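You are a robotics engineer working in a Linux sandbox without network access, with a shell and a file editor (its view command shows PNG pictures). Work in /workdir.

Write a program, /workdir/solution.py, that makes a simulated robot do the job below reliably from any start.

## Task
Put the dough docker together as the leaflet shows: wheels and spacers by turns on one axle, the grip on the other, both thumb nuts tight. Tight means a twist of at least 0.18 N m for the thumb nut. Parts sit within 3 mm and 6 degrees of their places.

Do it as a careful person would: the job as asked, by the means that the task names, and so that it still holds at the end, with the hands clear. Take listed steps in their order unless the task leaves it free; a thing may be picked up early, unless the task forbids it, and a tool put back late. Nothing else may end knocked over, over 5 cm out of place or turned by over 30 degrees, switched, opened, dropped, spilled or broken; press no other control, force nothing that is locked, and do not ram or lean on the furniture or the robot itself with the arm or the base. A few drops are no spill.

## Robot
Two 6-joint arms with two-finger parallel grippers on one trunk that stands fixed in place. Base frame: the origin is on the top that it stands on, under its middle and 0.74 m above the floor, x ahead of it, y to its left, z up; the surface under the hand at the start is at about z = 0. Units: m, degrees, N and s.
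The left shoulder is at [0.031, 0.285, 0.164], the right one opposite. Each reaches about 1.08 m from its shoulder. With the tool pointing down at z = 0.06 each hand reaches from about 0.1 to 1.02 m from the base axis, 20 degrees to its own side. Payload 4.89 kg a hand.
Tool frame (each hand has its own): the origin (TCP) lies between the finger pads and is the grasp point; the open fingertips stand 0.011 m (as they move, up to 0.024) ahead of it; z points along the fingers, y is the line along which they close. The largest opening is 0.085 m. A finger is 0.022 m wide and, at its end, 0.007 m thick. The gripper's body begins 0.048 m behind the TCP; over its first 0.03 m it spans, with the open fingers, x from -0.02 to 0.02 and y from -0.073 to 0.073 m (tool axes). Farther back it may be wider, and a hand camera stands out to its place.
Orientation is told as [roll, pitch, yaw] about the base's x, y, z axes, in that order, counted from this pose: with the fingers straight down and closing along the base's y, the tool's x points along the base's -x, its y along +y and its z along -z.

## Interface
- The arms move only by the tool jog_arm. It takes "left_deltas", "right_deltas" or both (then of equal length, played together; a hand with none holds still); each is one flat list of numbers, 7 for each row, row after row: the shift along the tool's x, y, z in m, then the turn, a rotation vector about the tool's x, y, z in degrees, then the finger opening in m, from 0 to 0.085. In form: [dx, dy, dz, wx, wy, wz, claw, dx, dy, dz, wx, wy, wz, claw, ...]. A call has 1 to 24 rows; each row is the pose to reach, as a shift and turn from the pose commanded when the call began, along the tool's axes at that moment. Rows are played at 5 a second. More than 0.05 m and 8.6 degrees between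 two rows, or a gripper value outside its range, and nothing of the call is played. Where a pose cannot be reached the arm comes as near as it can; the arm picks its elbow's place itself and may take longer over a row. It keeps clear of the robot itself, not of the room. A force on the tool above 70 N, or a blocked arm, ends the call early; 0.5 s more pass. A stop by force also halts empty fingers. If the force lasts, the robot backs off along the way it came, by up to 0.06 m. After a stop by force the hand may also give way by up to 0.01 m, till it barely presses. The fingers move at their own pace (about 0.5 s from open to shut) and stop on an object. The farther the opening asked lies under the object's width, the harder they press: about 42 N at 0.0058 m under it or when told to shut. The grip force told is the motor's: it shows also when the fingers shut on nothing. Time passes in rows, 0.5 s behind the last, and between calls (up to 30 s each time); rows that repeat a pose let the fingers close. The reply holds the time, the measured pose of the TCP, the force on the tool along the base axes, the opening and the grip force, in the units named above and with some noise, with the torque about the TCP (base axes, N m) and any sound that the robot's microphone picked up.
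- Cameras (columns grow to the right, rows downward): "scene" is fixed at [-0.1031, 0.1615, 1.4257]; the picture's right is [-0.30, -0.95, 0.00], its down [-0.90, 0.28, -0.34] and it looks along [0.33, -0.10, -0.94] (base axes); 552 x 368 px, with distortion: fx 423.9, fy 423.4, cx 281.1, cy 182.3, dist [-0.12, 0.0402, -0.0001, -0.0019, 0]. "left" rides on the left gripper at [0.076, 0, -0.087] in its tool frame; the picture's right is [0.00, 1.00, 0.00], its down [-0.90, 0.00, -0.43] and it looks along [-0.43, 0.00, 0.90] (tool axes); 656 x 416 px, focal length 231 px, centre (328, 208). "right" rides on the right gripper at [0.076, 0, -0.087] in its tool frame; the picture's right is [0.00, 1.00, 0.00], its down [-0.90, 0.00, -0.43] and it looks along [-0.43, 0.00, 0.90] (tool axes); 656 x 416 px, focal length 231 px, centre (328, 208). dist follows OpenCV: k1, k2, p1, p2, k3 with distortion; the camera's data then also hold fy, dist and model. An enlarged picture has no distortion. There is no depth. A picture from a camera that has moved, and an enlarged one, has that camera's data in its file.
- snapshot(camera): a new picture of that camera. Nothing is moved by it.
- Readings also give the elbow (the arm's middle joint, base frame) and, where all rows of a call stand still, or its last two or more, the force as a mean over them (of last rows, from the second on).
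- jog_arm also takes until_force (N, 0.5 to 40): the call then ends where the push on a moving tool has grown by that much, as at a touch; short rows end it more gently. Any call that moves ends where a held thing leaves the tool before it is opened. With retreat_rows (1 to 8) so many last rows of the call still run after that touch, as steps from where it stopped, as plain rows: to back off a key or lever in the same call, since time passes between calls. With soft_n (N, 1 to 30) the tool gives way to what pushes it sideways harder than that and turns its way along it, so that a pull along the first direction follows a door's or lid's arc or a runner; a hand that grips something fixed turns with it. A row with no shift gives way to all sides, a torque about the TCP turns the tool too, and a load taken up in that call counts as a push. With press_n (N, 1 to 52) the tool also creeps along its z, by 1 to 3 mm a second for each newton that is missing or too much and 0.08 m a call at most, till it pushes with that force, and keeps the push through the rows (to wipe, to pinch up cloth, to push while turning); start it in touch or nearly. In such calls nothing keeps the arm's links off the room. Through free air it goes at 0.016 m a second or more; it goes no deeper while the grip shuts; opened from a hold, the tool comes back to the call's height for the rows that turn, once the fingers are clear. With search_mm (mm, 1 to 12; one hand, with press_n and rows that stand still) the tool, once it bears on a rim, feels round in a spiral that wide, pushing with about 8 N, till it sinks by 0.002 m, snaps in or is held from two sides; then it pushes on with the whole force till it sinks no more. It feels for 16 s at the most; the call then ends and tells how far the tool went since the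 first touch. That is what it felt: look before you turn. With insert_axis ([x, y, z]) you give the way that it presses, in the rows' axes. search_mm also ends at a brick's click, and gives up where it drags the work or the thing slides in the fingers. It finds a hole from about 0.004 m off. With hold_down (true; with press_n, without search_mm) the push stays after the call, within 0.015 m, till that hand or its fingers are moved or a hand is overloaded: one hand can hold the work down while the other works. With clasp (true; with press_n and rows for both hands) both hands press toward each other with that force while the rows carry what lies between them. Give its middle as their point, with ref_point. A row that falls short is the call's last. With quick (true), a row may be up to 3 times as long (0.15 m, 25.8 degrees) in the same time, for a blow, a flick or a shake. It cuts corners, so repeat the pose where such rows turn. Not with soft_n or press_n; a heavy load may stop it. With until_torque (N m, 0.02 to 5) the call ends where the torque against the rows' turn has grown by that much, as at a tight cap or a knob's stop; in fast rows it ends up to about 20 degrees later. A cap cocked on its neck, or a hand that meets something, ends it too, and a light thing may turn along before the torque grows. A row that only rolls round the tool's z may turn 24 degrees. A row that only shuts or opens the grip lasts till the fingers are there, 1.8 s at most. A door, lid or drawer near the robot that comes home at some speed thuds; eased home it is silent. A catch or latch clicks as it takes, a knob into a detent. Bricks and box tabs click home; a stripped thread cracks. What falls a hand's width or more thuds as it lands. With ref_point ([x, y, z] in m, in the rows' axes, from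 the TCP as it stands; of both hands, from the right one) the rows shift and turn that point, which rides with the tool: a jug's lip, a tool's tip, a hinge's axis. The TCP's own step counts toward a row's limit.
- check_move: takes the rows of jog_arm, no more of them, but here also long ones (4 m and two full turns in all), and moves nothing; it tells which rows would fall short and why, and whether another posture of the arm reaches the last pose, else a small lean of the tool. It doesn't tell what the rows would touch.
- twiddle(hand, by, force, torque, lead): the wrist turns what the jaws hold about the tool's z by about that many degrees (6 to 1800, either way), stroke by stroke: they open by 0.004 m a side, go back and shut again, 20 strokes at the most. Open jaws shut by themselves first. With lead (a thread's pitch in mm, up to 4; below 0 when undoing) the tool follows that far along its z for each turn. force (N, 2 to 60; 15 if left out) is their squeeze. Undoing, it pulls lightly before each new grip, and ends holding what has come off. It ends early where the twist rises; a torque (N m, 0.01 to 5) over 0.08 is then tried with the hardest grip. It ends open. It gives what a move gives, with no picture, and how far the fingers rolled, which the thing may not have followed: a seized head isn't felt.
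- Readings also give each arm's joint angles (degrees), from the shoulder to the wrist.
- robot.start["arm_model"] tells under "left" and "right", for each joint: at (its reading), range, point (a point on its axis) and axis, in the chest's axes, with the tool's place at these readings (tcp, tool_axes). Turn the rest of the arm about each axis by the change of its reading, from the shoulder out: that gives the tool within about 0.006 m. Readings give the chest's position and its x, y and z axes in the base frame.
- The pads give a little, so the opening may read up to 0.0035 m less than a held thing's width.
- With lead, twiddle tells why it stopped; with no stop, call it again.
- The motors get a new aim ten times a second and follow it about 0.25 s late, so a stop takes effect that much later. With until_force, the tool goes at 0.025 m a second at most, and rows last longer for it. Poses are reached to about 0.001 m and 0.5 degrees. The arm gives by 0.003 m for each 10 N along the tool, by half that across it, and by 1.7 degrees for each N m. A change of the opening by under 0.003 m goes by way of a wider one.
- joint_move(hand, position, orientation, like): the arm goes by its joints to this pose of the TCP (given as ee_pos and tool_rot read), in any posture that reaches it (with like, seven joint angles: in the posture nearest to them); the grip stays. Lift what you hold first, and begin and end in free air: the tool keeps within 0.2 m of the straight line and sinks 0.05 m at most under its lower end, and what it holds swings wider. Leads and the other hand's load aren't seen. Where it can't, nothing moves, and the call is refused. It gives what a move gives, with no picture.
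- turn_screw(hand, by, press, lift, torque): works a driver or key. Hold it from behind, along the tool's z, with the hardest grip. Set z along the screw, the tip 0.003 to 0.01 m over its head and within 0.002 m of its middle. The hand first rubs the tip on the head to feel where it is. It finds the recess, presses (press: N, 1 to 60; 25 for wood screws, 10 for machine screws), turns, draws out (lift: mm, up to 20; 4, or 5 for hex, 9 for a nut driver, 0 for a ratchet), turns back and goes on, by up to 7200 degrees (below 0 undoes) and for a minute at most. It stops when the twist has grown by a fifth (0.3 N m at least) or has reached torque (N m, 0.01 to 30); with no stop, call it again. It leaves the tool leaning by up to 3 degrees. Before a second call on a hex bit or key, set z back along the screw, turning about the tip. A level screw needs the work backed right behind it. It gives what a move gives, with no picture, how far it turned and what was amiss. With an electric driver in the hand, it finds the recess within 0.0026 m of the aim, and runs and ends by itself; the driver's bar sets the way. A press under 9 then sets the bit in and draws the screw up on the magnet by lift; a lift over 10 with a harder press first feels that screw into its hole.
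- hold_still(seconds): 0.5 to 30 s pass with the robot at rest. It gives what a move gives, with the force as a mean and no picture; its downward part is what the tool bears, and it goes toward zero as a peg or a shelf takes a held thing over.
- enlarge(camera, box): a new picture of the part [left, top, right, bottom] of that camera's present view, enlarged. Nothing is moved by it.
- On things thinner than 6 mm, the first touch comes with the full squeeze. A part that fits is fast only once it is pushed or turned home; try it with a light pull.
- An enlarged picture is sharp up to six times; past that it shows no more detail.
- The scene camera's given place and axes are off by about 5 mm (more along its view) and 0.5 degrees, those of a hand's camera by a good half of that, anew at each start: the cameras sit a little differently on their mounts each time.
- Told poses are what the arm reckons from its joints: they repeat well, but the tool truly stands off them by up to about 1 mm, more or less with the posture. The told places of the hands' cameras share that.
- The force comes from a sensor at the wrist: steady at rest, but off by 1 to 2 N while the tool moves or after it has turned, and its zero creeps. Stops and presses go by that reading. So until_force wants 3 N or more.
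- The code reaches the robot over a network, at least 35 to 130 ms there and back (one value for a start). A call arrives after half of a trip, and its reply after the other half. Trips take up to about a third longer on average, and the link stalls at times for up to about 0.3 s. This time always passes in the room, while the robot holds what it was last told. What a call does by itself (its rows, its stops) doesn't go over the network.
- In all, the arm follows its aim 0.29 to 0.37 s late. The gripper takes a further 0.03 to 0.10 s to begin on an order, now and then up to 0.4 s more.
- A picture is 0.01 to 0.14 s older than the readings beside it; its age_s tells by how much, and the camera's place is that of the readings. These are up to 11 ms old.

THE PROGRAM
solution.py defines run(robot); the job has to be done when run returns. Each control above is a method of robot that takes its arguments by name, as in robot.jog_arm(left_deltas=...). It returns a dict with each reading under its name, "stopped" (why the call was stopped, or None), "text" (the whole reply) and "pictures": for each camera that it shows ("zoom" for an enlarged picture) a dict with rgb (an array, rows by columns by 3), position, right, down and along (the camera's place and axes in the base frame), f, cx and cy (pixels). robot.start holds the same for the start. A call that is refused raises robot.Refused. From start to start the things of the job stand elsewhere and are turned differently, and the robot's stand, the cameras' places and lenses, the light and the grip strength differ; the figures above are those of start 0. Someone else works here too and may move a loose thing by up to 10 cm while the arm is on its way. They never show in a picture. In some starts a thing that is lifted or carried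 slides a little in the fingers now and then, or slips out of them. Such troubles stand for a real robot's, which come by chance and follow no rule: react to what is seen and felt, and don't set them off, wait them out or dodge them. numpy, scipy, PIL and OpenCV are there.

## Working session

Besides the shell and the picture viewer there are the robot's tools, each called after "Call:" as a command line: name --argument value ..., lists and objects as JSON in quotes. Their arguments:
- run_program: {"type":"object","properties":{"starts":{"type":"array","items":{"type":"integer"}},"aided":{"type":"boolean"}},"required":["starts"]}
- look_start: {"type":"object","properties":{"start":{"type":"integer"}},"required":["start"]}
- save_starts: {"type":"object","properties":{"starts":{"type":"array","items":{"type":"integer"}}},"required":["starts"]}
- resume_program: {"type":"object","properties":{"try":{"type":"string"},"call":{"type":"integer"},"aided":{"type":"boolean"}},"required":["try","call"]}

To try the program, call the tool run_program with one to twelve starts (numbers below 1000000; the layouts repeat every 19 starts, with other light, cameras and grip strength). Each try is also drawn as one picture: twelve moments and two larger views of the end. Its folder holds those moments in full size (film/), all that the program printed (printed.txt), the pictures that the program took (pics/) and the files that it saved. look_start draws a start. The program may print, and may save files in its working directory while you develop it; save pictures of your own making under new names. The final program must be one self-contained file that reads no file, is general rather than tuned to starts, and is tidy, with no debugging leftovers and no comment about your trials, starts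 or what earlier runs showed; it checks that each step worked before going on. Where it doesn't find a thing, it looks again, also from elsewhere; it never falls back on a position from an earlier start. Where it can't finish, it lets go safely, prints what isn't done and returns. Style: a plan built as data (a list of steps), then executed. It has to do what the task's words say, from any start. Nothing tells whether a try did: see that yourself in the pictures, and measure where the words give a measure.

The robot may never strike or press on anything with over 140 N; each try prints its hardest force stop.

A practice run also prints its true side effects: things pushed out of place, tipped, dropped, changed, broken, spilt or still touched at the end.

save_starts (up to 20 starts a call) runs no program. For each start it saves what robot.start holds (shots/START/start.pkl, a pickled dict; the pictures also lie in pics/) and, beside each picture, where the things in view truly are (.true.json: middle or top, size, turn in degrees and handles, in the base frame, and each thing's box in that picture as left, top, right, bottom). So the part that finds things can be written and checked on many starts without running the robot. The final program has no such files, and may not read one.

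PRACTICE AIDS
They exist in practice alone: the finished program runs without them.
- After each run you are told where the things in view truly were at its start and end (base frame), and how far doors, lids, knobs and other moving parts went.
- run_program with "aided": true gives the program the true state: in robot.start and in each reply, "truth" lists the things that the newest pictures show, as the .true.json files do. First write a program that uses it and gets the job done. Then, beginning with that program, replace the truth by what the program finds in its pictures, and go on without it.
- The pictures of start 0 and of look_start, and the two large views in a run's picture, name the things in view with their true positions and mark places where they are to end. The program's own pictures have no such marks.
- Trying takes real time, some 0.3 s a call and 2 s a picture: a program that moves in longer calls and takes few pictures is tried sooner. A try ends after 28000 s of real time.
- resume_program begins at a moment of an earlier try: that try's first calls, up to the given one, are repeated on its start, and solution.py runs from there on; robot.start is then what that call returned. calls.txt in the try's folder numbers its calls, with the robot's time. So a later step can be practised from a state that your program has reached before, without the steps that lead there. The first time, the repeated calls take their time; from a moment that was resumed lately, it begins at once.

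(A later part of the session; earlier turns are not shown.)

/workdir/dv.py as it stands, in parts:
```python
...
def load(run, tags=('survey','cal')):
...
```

View /workdir/tmp/m1.png

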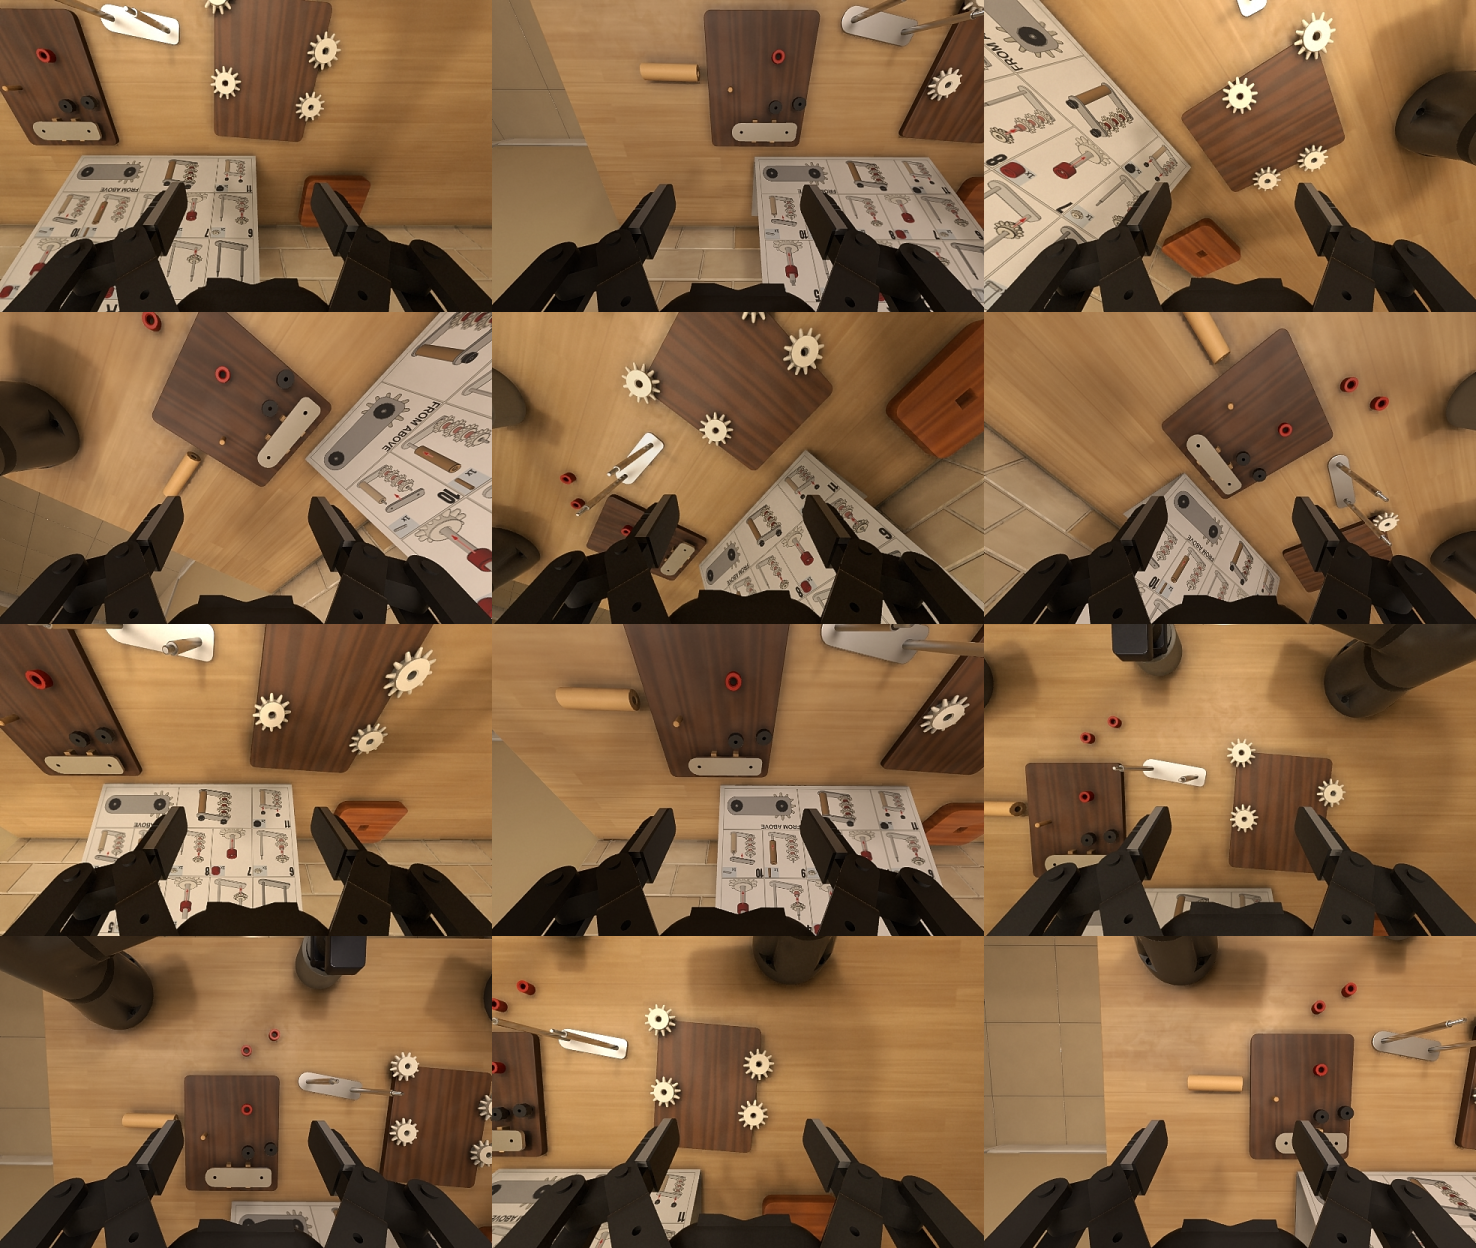

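```bash
cd /workdir && sed -n 35,200p exp4.py; cat runs/009_start12/printed.txt | cut -c1-330 | head -60; python3 - <<'E'
import pickle
s=pickle.load(open('shots/0/start.pkl','rb'))
print([k for k in s])
E
```

```text
<class 'list'>
   settle [ 0.2  -0.9  -0.23] 0.42
gripped thumb nut t 282.3 [0.3172, -0.2299, 0.0403] [0.0, -0.3, -13.7] F [0.3, 0.5, -2.2] T [-0.05, 0.06, -0.01] open 0.0259 34.7 {}
lifted t 284.4 [0.3175, -0.2291, 0.2001] [0.2, -0.1, -14.2] F [0.2, 0.7, -3.3] T [-0.07, 0.05, -0.03] open 0.0259 34.7 {}
   frame [0.256, -0.03, 0.063] 93.0 0
   settle [-0.29  0.17 -0.13] 0.54
over t 294.2 [0.2527, 0.0186, 0.1574] [0.2, 0.3, 170.4] F [-0.3, -0.4, 0.4] T [0.04, -0.03, 0.01] open 0.0259 34.4 {}
  stopped: stopped in row 5 (right hand): the force on the tool changed by as muc
down t 295.8 [0.2531, 0.0187, 0.1523] [0.3, 0.3, 170.3] F [-0.6, -0.9, -0.1] T [0.01, -0.01, -0.01] open 0.0259 35.1 {}
bottom 0.12376621682526825
fwd t 299.3 xy [ 1.5 -1.1] bottom 120.1 [-0.2, 0.3, -125.3] [0.6, 2.3, -7.0] [-0.14, -0.05, -0.03] 0.0259 
[([0.223, -0.016, 0.063], 48.0, 1), ([0.255, 0.019, 0.128], 99.0, 1)]
back t 304.3 xy [ 1.9 -0.7] bottom 123.6 [0.0, -0.1, 169.9] [0.6, 0.4, 0.5] [0.06, -0.02, 0.02] 0.0263 
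fwd t 307.9 xy [ 2.7 -1.1] bottom 122.8 [-0.5, 0.1, -125.5] [-0.6, 3.0, 3.1] [-0.27, 0.06, -0.04] 0.0263 
[([0.222, -0.017, 0.063], 47.0, 0), ([0.255, 0.018, 0.127], 163.0, 0)]
back t 312.9 xy [ 2.4 -1.7] bottom 122.8 [-0.1, -0.3, 169.4] [-0.2, 0.0, 0.5] [0.02, -0.05, 0.02] 0.0266 
fwd t 316.4 xy [ 4.4 -1.3] bottom 121.9 [-0.6, 0.4, -126.0] [2.2, 5.4, 2.7] [-0.22, 0.07, -0.02] 0.0266 
[([0.22, -0.014, 0.063], 41.0, 1), ([0.257, 0.017, 0.126], -133.0, 1)]
back t 321.8 xy [ 3.8 -2.2] bottom 121.9 [-0.1, -0.4, 169.1] [0.3, 0.7, 0.4] [-0.06, -0.04, 0.02] 0.0266 
fwd t 325.4 xy [ 5.5 -2.8] bottom 121.2 [-0.8, 0.3, -126.3] [0.6, 4.3, 3.6] [-0.17, 0.09, -0.02] 0.0266 
[([0.219, -0.012, 0.063], 37.0, 1), ([0.258, 0.016, 0.126], -68.0, 1)]
back t 330.4 xy [ 4.6 -3.5] bottom 121.1 [-0.4, -0.4, 168.9] [0.5, 0.5, 0.7] [0.03, -0.01, 0.0] 0.0266 
fwd t 334.4 xy [ 6.4 -3.3] bottom 120.4 [-1.1, 0.4, -126.4] [2.0, 4.9, 2.3] [-0.06, 0.09, -0.02] 0.0266 
[([0.217, -0.008, 0.063], 31.0, 1), ([0.259, 0.015, 0.125], -4.0, 1)]
back t 339.4 xy [ 5.9 -4.6] bottom 120.4 [-0.5, -0.9, 168.4] [0.5, 1.3, 0.8] [0.0, -0.03, 0.04] 0.0266 
fwd t 342.9 xy [ 8.2 -4.5] bottom 119.6 [-1.3, 0.4, -127.0] [2.6, 4.1, 2.8] [-0.15, -0.04, -0.03] 0.0266 
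[([0.215, -0.004, 0.063], 24.0, 1), ([0.26, 0.014, 0.124], 62.0, 2)]
back t 347.9 xy [ 6.9 -5.4] bottom 119.7 [-0.5, -1.0, 168.2] [-0.7, -0.1, 0.9] [-0.03, -0.01, -0.01] 0.0259 
fwd t 351.5 xy [ 9.3 -5.3] bottom 119.1 [-1.3, 0.5, -127.2] [1.1, 4.3, 4.4] [-0.16, 0.02, -0.03] 0.0259 
[([0.215, 0.002, 0.063], 16.0, 1), ([0.261, 0.014, 0.123], 128.0, 1)]
back t 356.5 xy [ 8.3 -6.7] bottom 118.8 [-0.6, -1.2, 167.9] [0.8, 0.5, 1.2] [-0.01, 0.0, 0.02] 0.0263 
fwd t 360.0 xy [10.2 -7.6] bottom 117.4 [-1.3, 0.5, -127.5] [2.1, 2.1, 1.7] [-0.27, -0.07, 0.12] 0.0263 
[([0.215, 0.019, 0.063], -8.0, 1), ([0.263, 0.011, 0.122], -170.0, 1)]
back t 365.0 xy [ 9.4 -7.8] bottom 117.7 [-0.9, -1.5, 167.5] [0.2, 0.2, -0.1] [-0.02, 0.0, 0.04] 0.0266 
fwd t 366.8 xy [ 9.9 -6.7] bottom 117.6 [0.0, -1.7, 113.2] [1.1, -0.3, -0.2] [-0.01, -0.1, -0.11] 0.0266 4 (right hand): the torque grew by the amount asked; the commanded pose is now the measured one
[([0.235, 0.051, 0.063], -54.0, 0), ([0.263, 0.013, 0.122], 136.0, 0)]
undo t 368.6 xy [ 9.4 -6.5] bottom 117.8 [-0.8, -1.6, 153.3] [-1.5, 0.4, 0.5] [-0.01, 0.13, -0.03] 0.0266 
press t 370.1 xy [10.3 -4.9] bottom 117.1 [-1.0, -1.4, 153.6] [-3.2, 0.7, 19.1] [-0.13, 0.16, 0.05] 0.0266 
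step t 371.5 xy [10.8 -5. ] bottom 117.1 [-1.2, -1.4, 148.0] [-0.7, 0.2, 18.8] [-0.08, 0.0, 0.26] 0.0266 
step t 372.8 xy [11.3 -5.1] bottom 117.1 [-1.2, -1.5, 142.0] [1.3, 2.0, 18.2] [-0.04, -0.09, 0.23] 0.0266 
step t 374.2 xy [11.  -5.5] bottom 117.1 [-1.1, -1.5, 135.9] [2.0, 0.6, 17.3] [0.01, -0.09, 0.22] 0.0266 
step t 375.5 xy [10.7 -5.1] bottom 117.0 [-1.0, -1.6, 129.8] [0.3, 2.7, 15.0] [0.04, -0.09, 0.13] 0.0266 
step t 376.9 xy [11.6 -5.2] bottom 116.8 [-0.9, -1.6, 124.1] [2.3, -0.6, 15.2] [-0.01, -0.13, 0.28] 0.0266 
step t 378.2 xy [11.2 -5.1] bottom 116.7 [-0.5, -1.8, 117.9] [0.1, 2.4, 15.1] [0.07, -0.16, 0.15] 0.0266 
step t 379.6 xy [11.2 -5. ] bottom 116.7 [-0.5, -1.8, 111.8] [0.7, 2.4, 15.2] [0.03, -0.11, 0.15] 0.0266 
step t 380.9 xy [11.2 -5.1] bottom 116.6 [-0.1, -1.8, 105.8] [1.9, -0.3, 14.7] [-0.03, -0.25, 0.2] 0.0266 
step t 382.2 xy [11.2 -5.1] bottom 116.6 [0.1, -1.8, 100.0] [0.6, 2.3, 15.2] [0.06, -0.07, 0.27] 0.0266 
step t 383.6 xy [11.1 -5.3] bottom 116.4 [0.4, -1.8, 94.1] [0.0, -0.6, 15.5] [0.0, -0.02, 0.3] 0.0266 
step t 384.9 xy [11.  -5.3] bottom 115.8 [0.7, -1.8, 88.0] [0.0, -0.1, 13.1] [0.01, 0.01, 0.23] 0.0266 
step t 386.3 xy [11.  -5.3] bottom 115.2 [0.7, -1.6, 81.9] [0.5, 0.5, 12.1] [-0.02, -0.05, 0.17] 0.0266 
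[([0.24, 0.055, 0.063], -60.0, 0), ([0.264, 0.014, 0.122], 116.0, 0)]
unstep t 387.5 xy [11.  -5.5] bottom 115.2 [0.8, -1.8, 83.1] [0.3, 0.4, 10.8] [-0.15, -0.06, -0.12] 0.0266 
unstep t 388.6 xy [10.8 -5.7] bottom 115.2 [0.7, -1.7, 85.3] [0.2, 0.8, 11.1] [-0.16, -0.13, -0.12] 0.0266 
unstep t 389.8 xy [10.5 -5.8] bottom 115.1 [0.7, -1.8, 87.2] [0.1, -0.1, 11.8] [-0.07, 0.2, -0.19] 0.0266 
unstep t 390.9 xy [10.5 -5.7] bottom 115.1 [0.6, -1.6, 88.9] [0.1, 0.6, 10.9] [0.03, 0.07, -0.16] 0.0266 
unstep t 392.1 xy [10.3 -5.9] bottom 114.9 [0.6, -1.8, 91.3] [-0.5, 0.2, 11.5] [-0.05, 0.15, -0.16] 0.0266 
unstep t 393.2 xy [10.  -5.9] bottom 114.9 [0.5, -1.9, 93.2] [-0.5, 1.7, 10.3] [-0.11, 0.05, -0.16] 0.0266 
unstep t 394.4 xy [10.2 -6.2] bottom 114.9 [0.5, -1.8, 95.3] [0.5, 0.5, 11.0] [-0.14, 0.13, -0.18] 0.0266 
unstep t 395.5 xy [10.3 -5.8] bottom 114.9 [0.4, -1.8, 97.0] [0.3, -1.0, 11.0] [-0.09, 0.13, -0.2] 0.0266 
[([0.23, 0.049, 0.063], -47.0, 0), ([0.263, 0.014, 0.122], 131.0, 0)]
['stopped', 'text', 'clock', 'left_ee_pos', 'left_tool_rot', 'left_ft_force', 'left_ft_torque', 'left_opening', 'left_grasp_force', 'left_joint angles', 'left_elbow', 'right_ee_pos', 'right_tool_rot', 'right_ft_force', 'right_ft_torque', 'right_opening', 'right_grasp_force', 'right_joint angles', 'right_elbow', 'chest position', 'chest axes', 'pictures', 'arm_model']
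```

```bash
cd /workdir && tail -32 runs/008_start12/solution.py; cat runs/008_start12/printed.txt | cut -c1-260 | head -60; tail -32 runs/007_start12/solution.py; cat runs/007_start12/printed.txt | cut -c1-260 | head -40
```

```text
        print('   bottom at', round(b.pose(h).p[2]-drop,4), 'want', zend)
        b.grip(h, op); b.say(h, 'released')
        b.line(h, Pose(at_height(A, .22), R))

    h = 'right'; T0 = robot.snapshot(camera='scene')['truth']
    t = truth('thumb nut', T0)[1]; b.claw['left'] = .085
    d = pick(h, t, wrap(t['yaw']+15,30), .026, t['foot_top_z'][0]+.004, .045); A, B, fy = axles()
    R = tool_down(170); A = A + V(-.0005,-.0003,0)
    b.go(h, Pose(at_height(A, b.pose(h).p[2]), R))
    settle(h, Pose(at_height(A, .129+d), R)); b.say(h, 'over')
    b.line(h, Pose(at_height(A, .113+d), R), step=.002, until_force=3); b.say(h, 'down'); print('bottom', b.pose(h).p[2]-d)
    def roll(deg, step, claw, pre=(), post=(), **kw):
        n = int(np.ceil(abs(deg)/step)); rows = []
        for c in pre: rows += [0,0,0,0,0,0,c]
        for k in range(1, n+1): rows += [0,0,0,0,0,deg*k/n,claw]
        for c in post: rows += [0,0,0,0,0,deg,c]
        b.last = robot.jog_arm(right_deltas=[float(x) for x in rows], **kw)
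        l = b.last
        print('roll', deg, kw, 't', l['clock'], 'xy', np.round((b.pose(h).p-A)[:2]*1000,1), 'bottom', round((b.pose(h).p[2]-d)*1000,1), l[h+'_tool_rot'], l[h+'_ft_force'], l[h+'_ft_torque'], l[h+'_opening'], (l['stopped'] or '')[:90])
        return l['stopped']
    def tr(): print([ (x['centre'], x['yaw'], x['tilt']) for x in robot.snapshot(camera='scene')['truth'] if x['name'] in ('thumb nut', 'docker frame')][::2])
    for k in range(9):
        y0 = bearing(-b.pose(h).R[:,0])
        st = roll(300, 24, 0, pre=[0,0], press_n=10, until_torque=0.08); tr()
        back = (y0 - bearing(-b.pose(h).R[:,0])) % 360
        roll(-back, 24, .036, pre=[.036], post=[.036, 0])
        if st: break
    for k in range(10):
        roll(6, 2, 0, pre=[0]*(6 if k == 0 else 1), post=[0], press_n=35)
        if abs(b.last[h+'_ft_torque'][2]) > .4: break
    tr()
    b.save()
<class 'list'>
   settle [-0.2  -0.3   0.27] 0.32
gripped thumb nut t 282.1 [0.3168, -0.2293, 0.0398] [0.0, 0.1, -13.7] F [0.0, 0.8, -1.7] T [-0.08, 0.04, -0.02] open 0.0259 34.5 {}
lifted t 284.2 [0.3171, -0.229, 0.2003] [0.2, -0.2, -14.2] F [0.8, 0.7, -2.6] T [-0.07, 0.15, -0.02] open 0.0259 34.7 {}
   frame [0.256, -0.03, 0.063] 93.0 0
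   settle [-0.31 -0.07 -0.33] 0.41
over t 294.0 [0.2577, -0.0783, 0.1562] [0.4, 0.0, 170.1] F [0.3, -0.5, 0.3] T [0.07, 0.04, 0.02] open 0.0259 34.5 {}
  stopped: stopped in row 6 (right hand): the force on the tool changed by as muc
down t 295.9 [0.2575, -0.0786, 0.1476] [-0.2, -0.1, 169.6] F [-0.1, -0.5, 0.8] T [0.08, -0.03, 0.0] open 0.0259 34.3 {}
bottom 0.12006621682526827
roll 300 {'press_n': 10, 'until_torque': 0.08} t 300.1 xy [-0.1 -0.3] bottom 119.0 [-0.2, -0.2, -130.1] [-1.5, -1.1, 9.1] [-0.22, 0.28, -0.04] 0.0259 
[([0.256, -0.03, 0.063], 93.0, 0), ([0.258, -0.078, 0.127], 94.0, 0)]
roll -299.70000000000005 {} t 305.3 xy [-0.4 -0.2] bottom 114.2 [0.1, 0.0, 169.4] [-0.2, -1.1, 0.6] [0.05, -0.02, 0.01] 0.0259 
roll 300 {'press_n': 10, 'until_torque': 0.08} t 309.4 xy [ 0.5 -0.1] bottom 113.3 [-0.1, -0.1, -130.4] [-1.8, -1.1, 8.8] [-0.23, 0.23, -0.03] 0.0259 
[([0.256, -0.03, 0.063], 93.0, 0), ([0.258, -0.078, 0.126], 154.0, 0)]
roll -299.8 {} t 314.7 xy [ 0.4 -0.2] bottom 110.1 [0.1, -0.2, 169.6] [-1.1, -1.4, 6.9] [-0.02, 0.0, -0.05] 0.0263 
roll 300 {'press_n': 10, 'until_torque': 0.08} t 316.8 xy [0.1 0.2] bottom 109.9 [0.0, 0.0, 82.4] [1.3, 2.2, 0.2] [-0.05, -0.01, 0.02] 0.0259 stopped in row 8 (right hand): the torque grew by the amount asked; the commanded pose is 
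[([0.256, -0.029, 0.063], 93.0, 0), ([0.258, -0.077, 0.126], 73.0, 0)]
roll -87.20000000000002 {} t 320.2 xy [-0.  0.] bottom 110.0 [0.2, -0.2, 173.2] [0.4, -0.4, 0.5] [-0.01, 0.0, 0.02] 0.0263 
roll 6 {'press_n': 35} t 323.0 xy [0.6 0.3] bottom 109.7 [-0.2, 0.1, 168.0] [-2.9, -4.6, 36.8] [-0.21, 0.12, 0.39] 0.0263 
roll 6 {'press_n': 35} t 324.7 xy [1.2 1. ] bottom 109.6 [-0.2, 0.1, 161.7] [-2.2, -1.4, 35.8] [-0.01, 0.02, 0.34] 0.0263 
roll 6 {'press_n': 35} t 326.5 xy [1.9 1.7] bottom 109.7 [-0.2, 0.2, 155.9] [0.3, -1.8, 35.2] [0.03, -0.08, 0.39] 0.0263 
roll 6 {'press_n': 35} t 328.2 xy [2.3 1.8] bottom 109.7 [-0.3, 0.2, 149.7] [0.9, -1.2, 34.8] [-0.07, 0.0, 0.41] 0.0263 
[([0.268, -0.028, 0.063], 80.0, 0), ([0.26, -0.076, 0.126], 51.0, 0)]
        f = truth('docker frame')[0]; print('   frame', f['centre'], f['yaw'], f['tilt'])
        c = at_height(f['centre'], 0); return c - .048*heading(f['yaw']), c + .048*heading(f['yaw']), f['yaw']
    def pick(h, t, yaw, width, tipz, op):
        c = V(*t['centre']); R = tool_down(yaw); z = tipz + tip(width)
        b.go(h, Pose(at_height(c, .24), R), op)
        b.line(h, Pose(at_height(c, z+.03), R)); settle(h, Pose(at_height(c, z), R))
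        b.grip(h, 0); b.say(h, 'gripped '+t['name'])
        b.line(h, Pose(at_height(c, .27 if 'grip' in t['name'] else .2), R)); b.say(h, 'lifted')
        b.shoot(h, 'held '+t['name'], b.pose(h).out([0,0,.015]), 1.8 if 'plate' in t['name'] else 3)
        return z - t['foot_top_z'][0]
    def put(h, A, yaw, drop, zend, op):
        R = tool_down(yaw)
        b.go(h, Pose(at_height(A, b.pose(h).p[2]), R))
        settle(h, Pose(at_height(A, .13+drop), R)); b.say(h, 'over')
        b.line(h, Pose(at_height(A, max(zend+drop-.003, .082)), R), step=.004, until_force=4); b.say(h, 'down')
        print('   bottom at', round(b.pose(h).p[2]-drop,4), 'want', zend)
        b.grip(h, op); b.say(h, 'released')
        b.line(h, Pose(at_height(A, .22), R))

    h = 'right'; T0 = robot.snapshot(camera='scene')['truth']
    t = truth('thumb nut', T0)[1]; b.claw['left'] = .085
    d = pick(h, t, 0, .026, t['foot_top_z'][0]+.004, .045); A, B, fy = axles()
    R = tool_down(0); A = A + V(0,-.0007,0)
    b.go(h, Pose(at_height(A, b.pose(h).p[2]), R))
    settle(h, Pose(at_height(A, .129+d), R)); b.say(h, 'over')
    b.line(h, Pose(at_height(A, .113+d), R), step=.002, until_force=3); b.say(h, 'down'); print('bottom', b.pose(h).p[2]-d)
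    for k in range(5):
        b.last = robot.twiddle(hand=h, by=360 if k == 0 else 1200, lead=1.0, torque=0.25); b.say(h, 'twiddle'); print('bottom', b.pose(h).p[2]-d)
        if k == 0: print(b.last['text'])
        print([ (x['centre'], x['yaw'], x['tilt']) for x in robot.snapshot(camera='scene')['truth'] if x['name'] in ('thumb nut', 'docker frame')])
        b.shoot(h, 'nut', b.pose(h).out([0,0,.015]), 3)
    b.save()
<class 'list'>
   settle [ 0.6   0.   -0.73] 0.22
gripped thumb nut t 282.1 [0.3176, -0.229, 0.0388] [0.0, 0.1, 0.2] F [0.7, 0.7, -1.1] T [-0.08, 0.13, 0.0] open 0.0274 34.5 {}
lifted t 284.2 [0.316, -0.2287, 0.2002] [0.1, -0.2, -0.2] F [0.4, 0.8, -2.5] T [-0.08, 0.09, -0.02] open 0.0274 35.2 {}
   frame [0.256, -0.03, 0.063] 93.0 0
   settle [-0.31 -0.57 -0.03] 0.41
over t 289.4 [0.2582, -0.0792, 0.1565] [0.1, 0.0, -0.4] F [0.2, 0.4, -2.1] T [-0.03, 0.05, -0.02] open 0.0274 34.7 {}
  stopped: stopped in row 6 (right hand): the force on the tool changed by as muc
down t 291.1 [0.2584, -0.079, 0.1503] [0.1, 0.1, 0.2] F [0.9, -0.7, -0.5] T [0.1, 0.01, 0.0] open 0.0274 34.4 {}
bottom 0.12276621682526825
twiddle t 320.0 [0.2581, -0.0794, 0.1491] [-0.1, -0.4, 0.5] F [-0.2, -0.2, -0.3] T [0.03, -0.02, 0.01] open 0.0407 0.0 {'fingers rolled': 360.0, 'strokes': 4}
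bottom 0.12156621682526828
clock: 320.0
left_ee_pos: [0.4201, 0.4197, 0.3291]
left_tool_rot: [0.0, -0.1, 0.2]
left_ft_force: [-0.6, 0.1, 0.2]
left_mean force: [-0.61, -0.03, -0.19]
left_ft_torque: [-0.02, -0.07, -0.03]
left_opening: 0.072
left_grasp_force: 0.0
left_joint angles: [-21.8, -21.9, 0.0, 110.0, 88.3, 90.0, -21.6]
left_elbow: [-0.0841, 0.355, 0.558]
right_ee_pos: [0.2581, -0.0794, 0.1491]
right_tool_rot: [-0.1, -0.4, 0.5]
right_ft_force: [-0.2, -0.2, -0.3]
right_mean force: [-0.09, -0.13, -0.24]
right_ft_torque: [0.03, -0.02, 0.01]
right_opening: 0.0407
right_grasp_force: 0.0
right_joint angles: [40.2, -9.7, 0.0, 129.1, 119.6, 90.4, 39.6]
right_elbow: [0.0011, -0.4609, 0.583]
chest position: [0.0001, 0.0001, 0.164]
chest axes: [[1.0, 0.0, 0.0], [0.0, 1.0, 0.0], [0.0, 0.0, 1.0]]
fingers rolled: 360.0
strokes: 4
[([0.263, -0.031, 0.063], 83.0, 0), ([0.401, -0.109, 0.008], -123.0, 0), ([0.257, -0.079, 0.127], -149.0, 0)]
twiddle t 385.4 [0.2575, -0.0795, 0.1463] [-0.5, -0.2, -108.8] F [0.5, 0.4, -1.7] T [-0.01, 0.1, -0.01] open 0.0407 0.0 {'fingers rolled': 1010.0, 'strokes': 7}
bottom 0.11876621682526828
[([0.279, -0.037, 0.063], 65.0, 0), ([0.401, -0.109, 0.008], -123.0, 0), ([0.259, -0.08, 0.125], -77.0, 0)]
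twiddle t 448.3 [0.2572, -0.0787, 0.1433] [-0.2, 0.0, -108.3] F [0.3, 0.1, -1.9] T [0.04, 0.08, -0.01] open 0.0407 0.1 {'fingers rolled': 900.0, 'strokes': 6}
```

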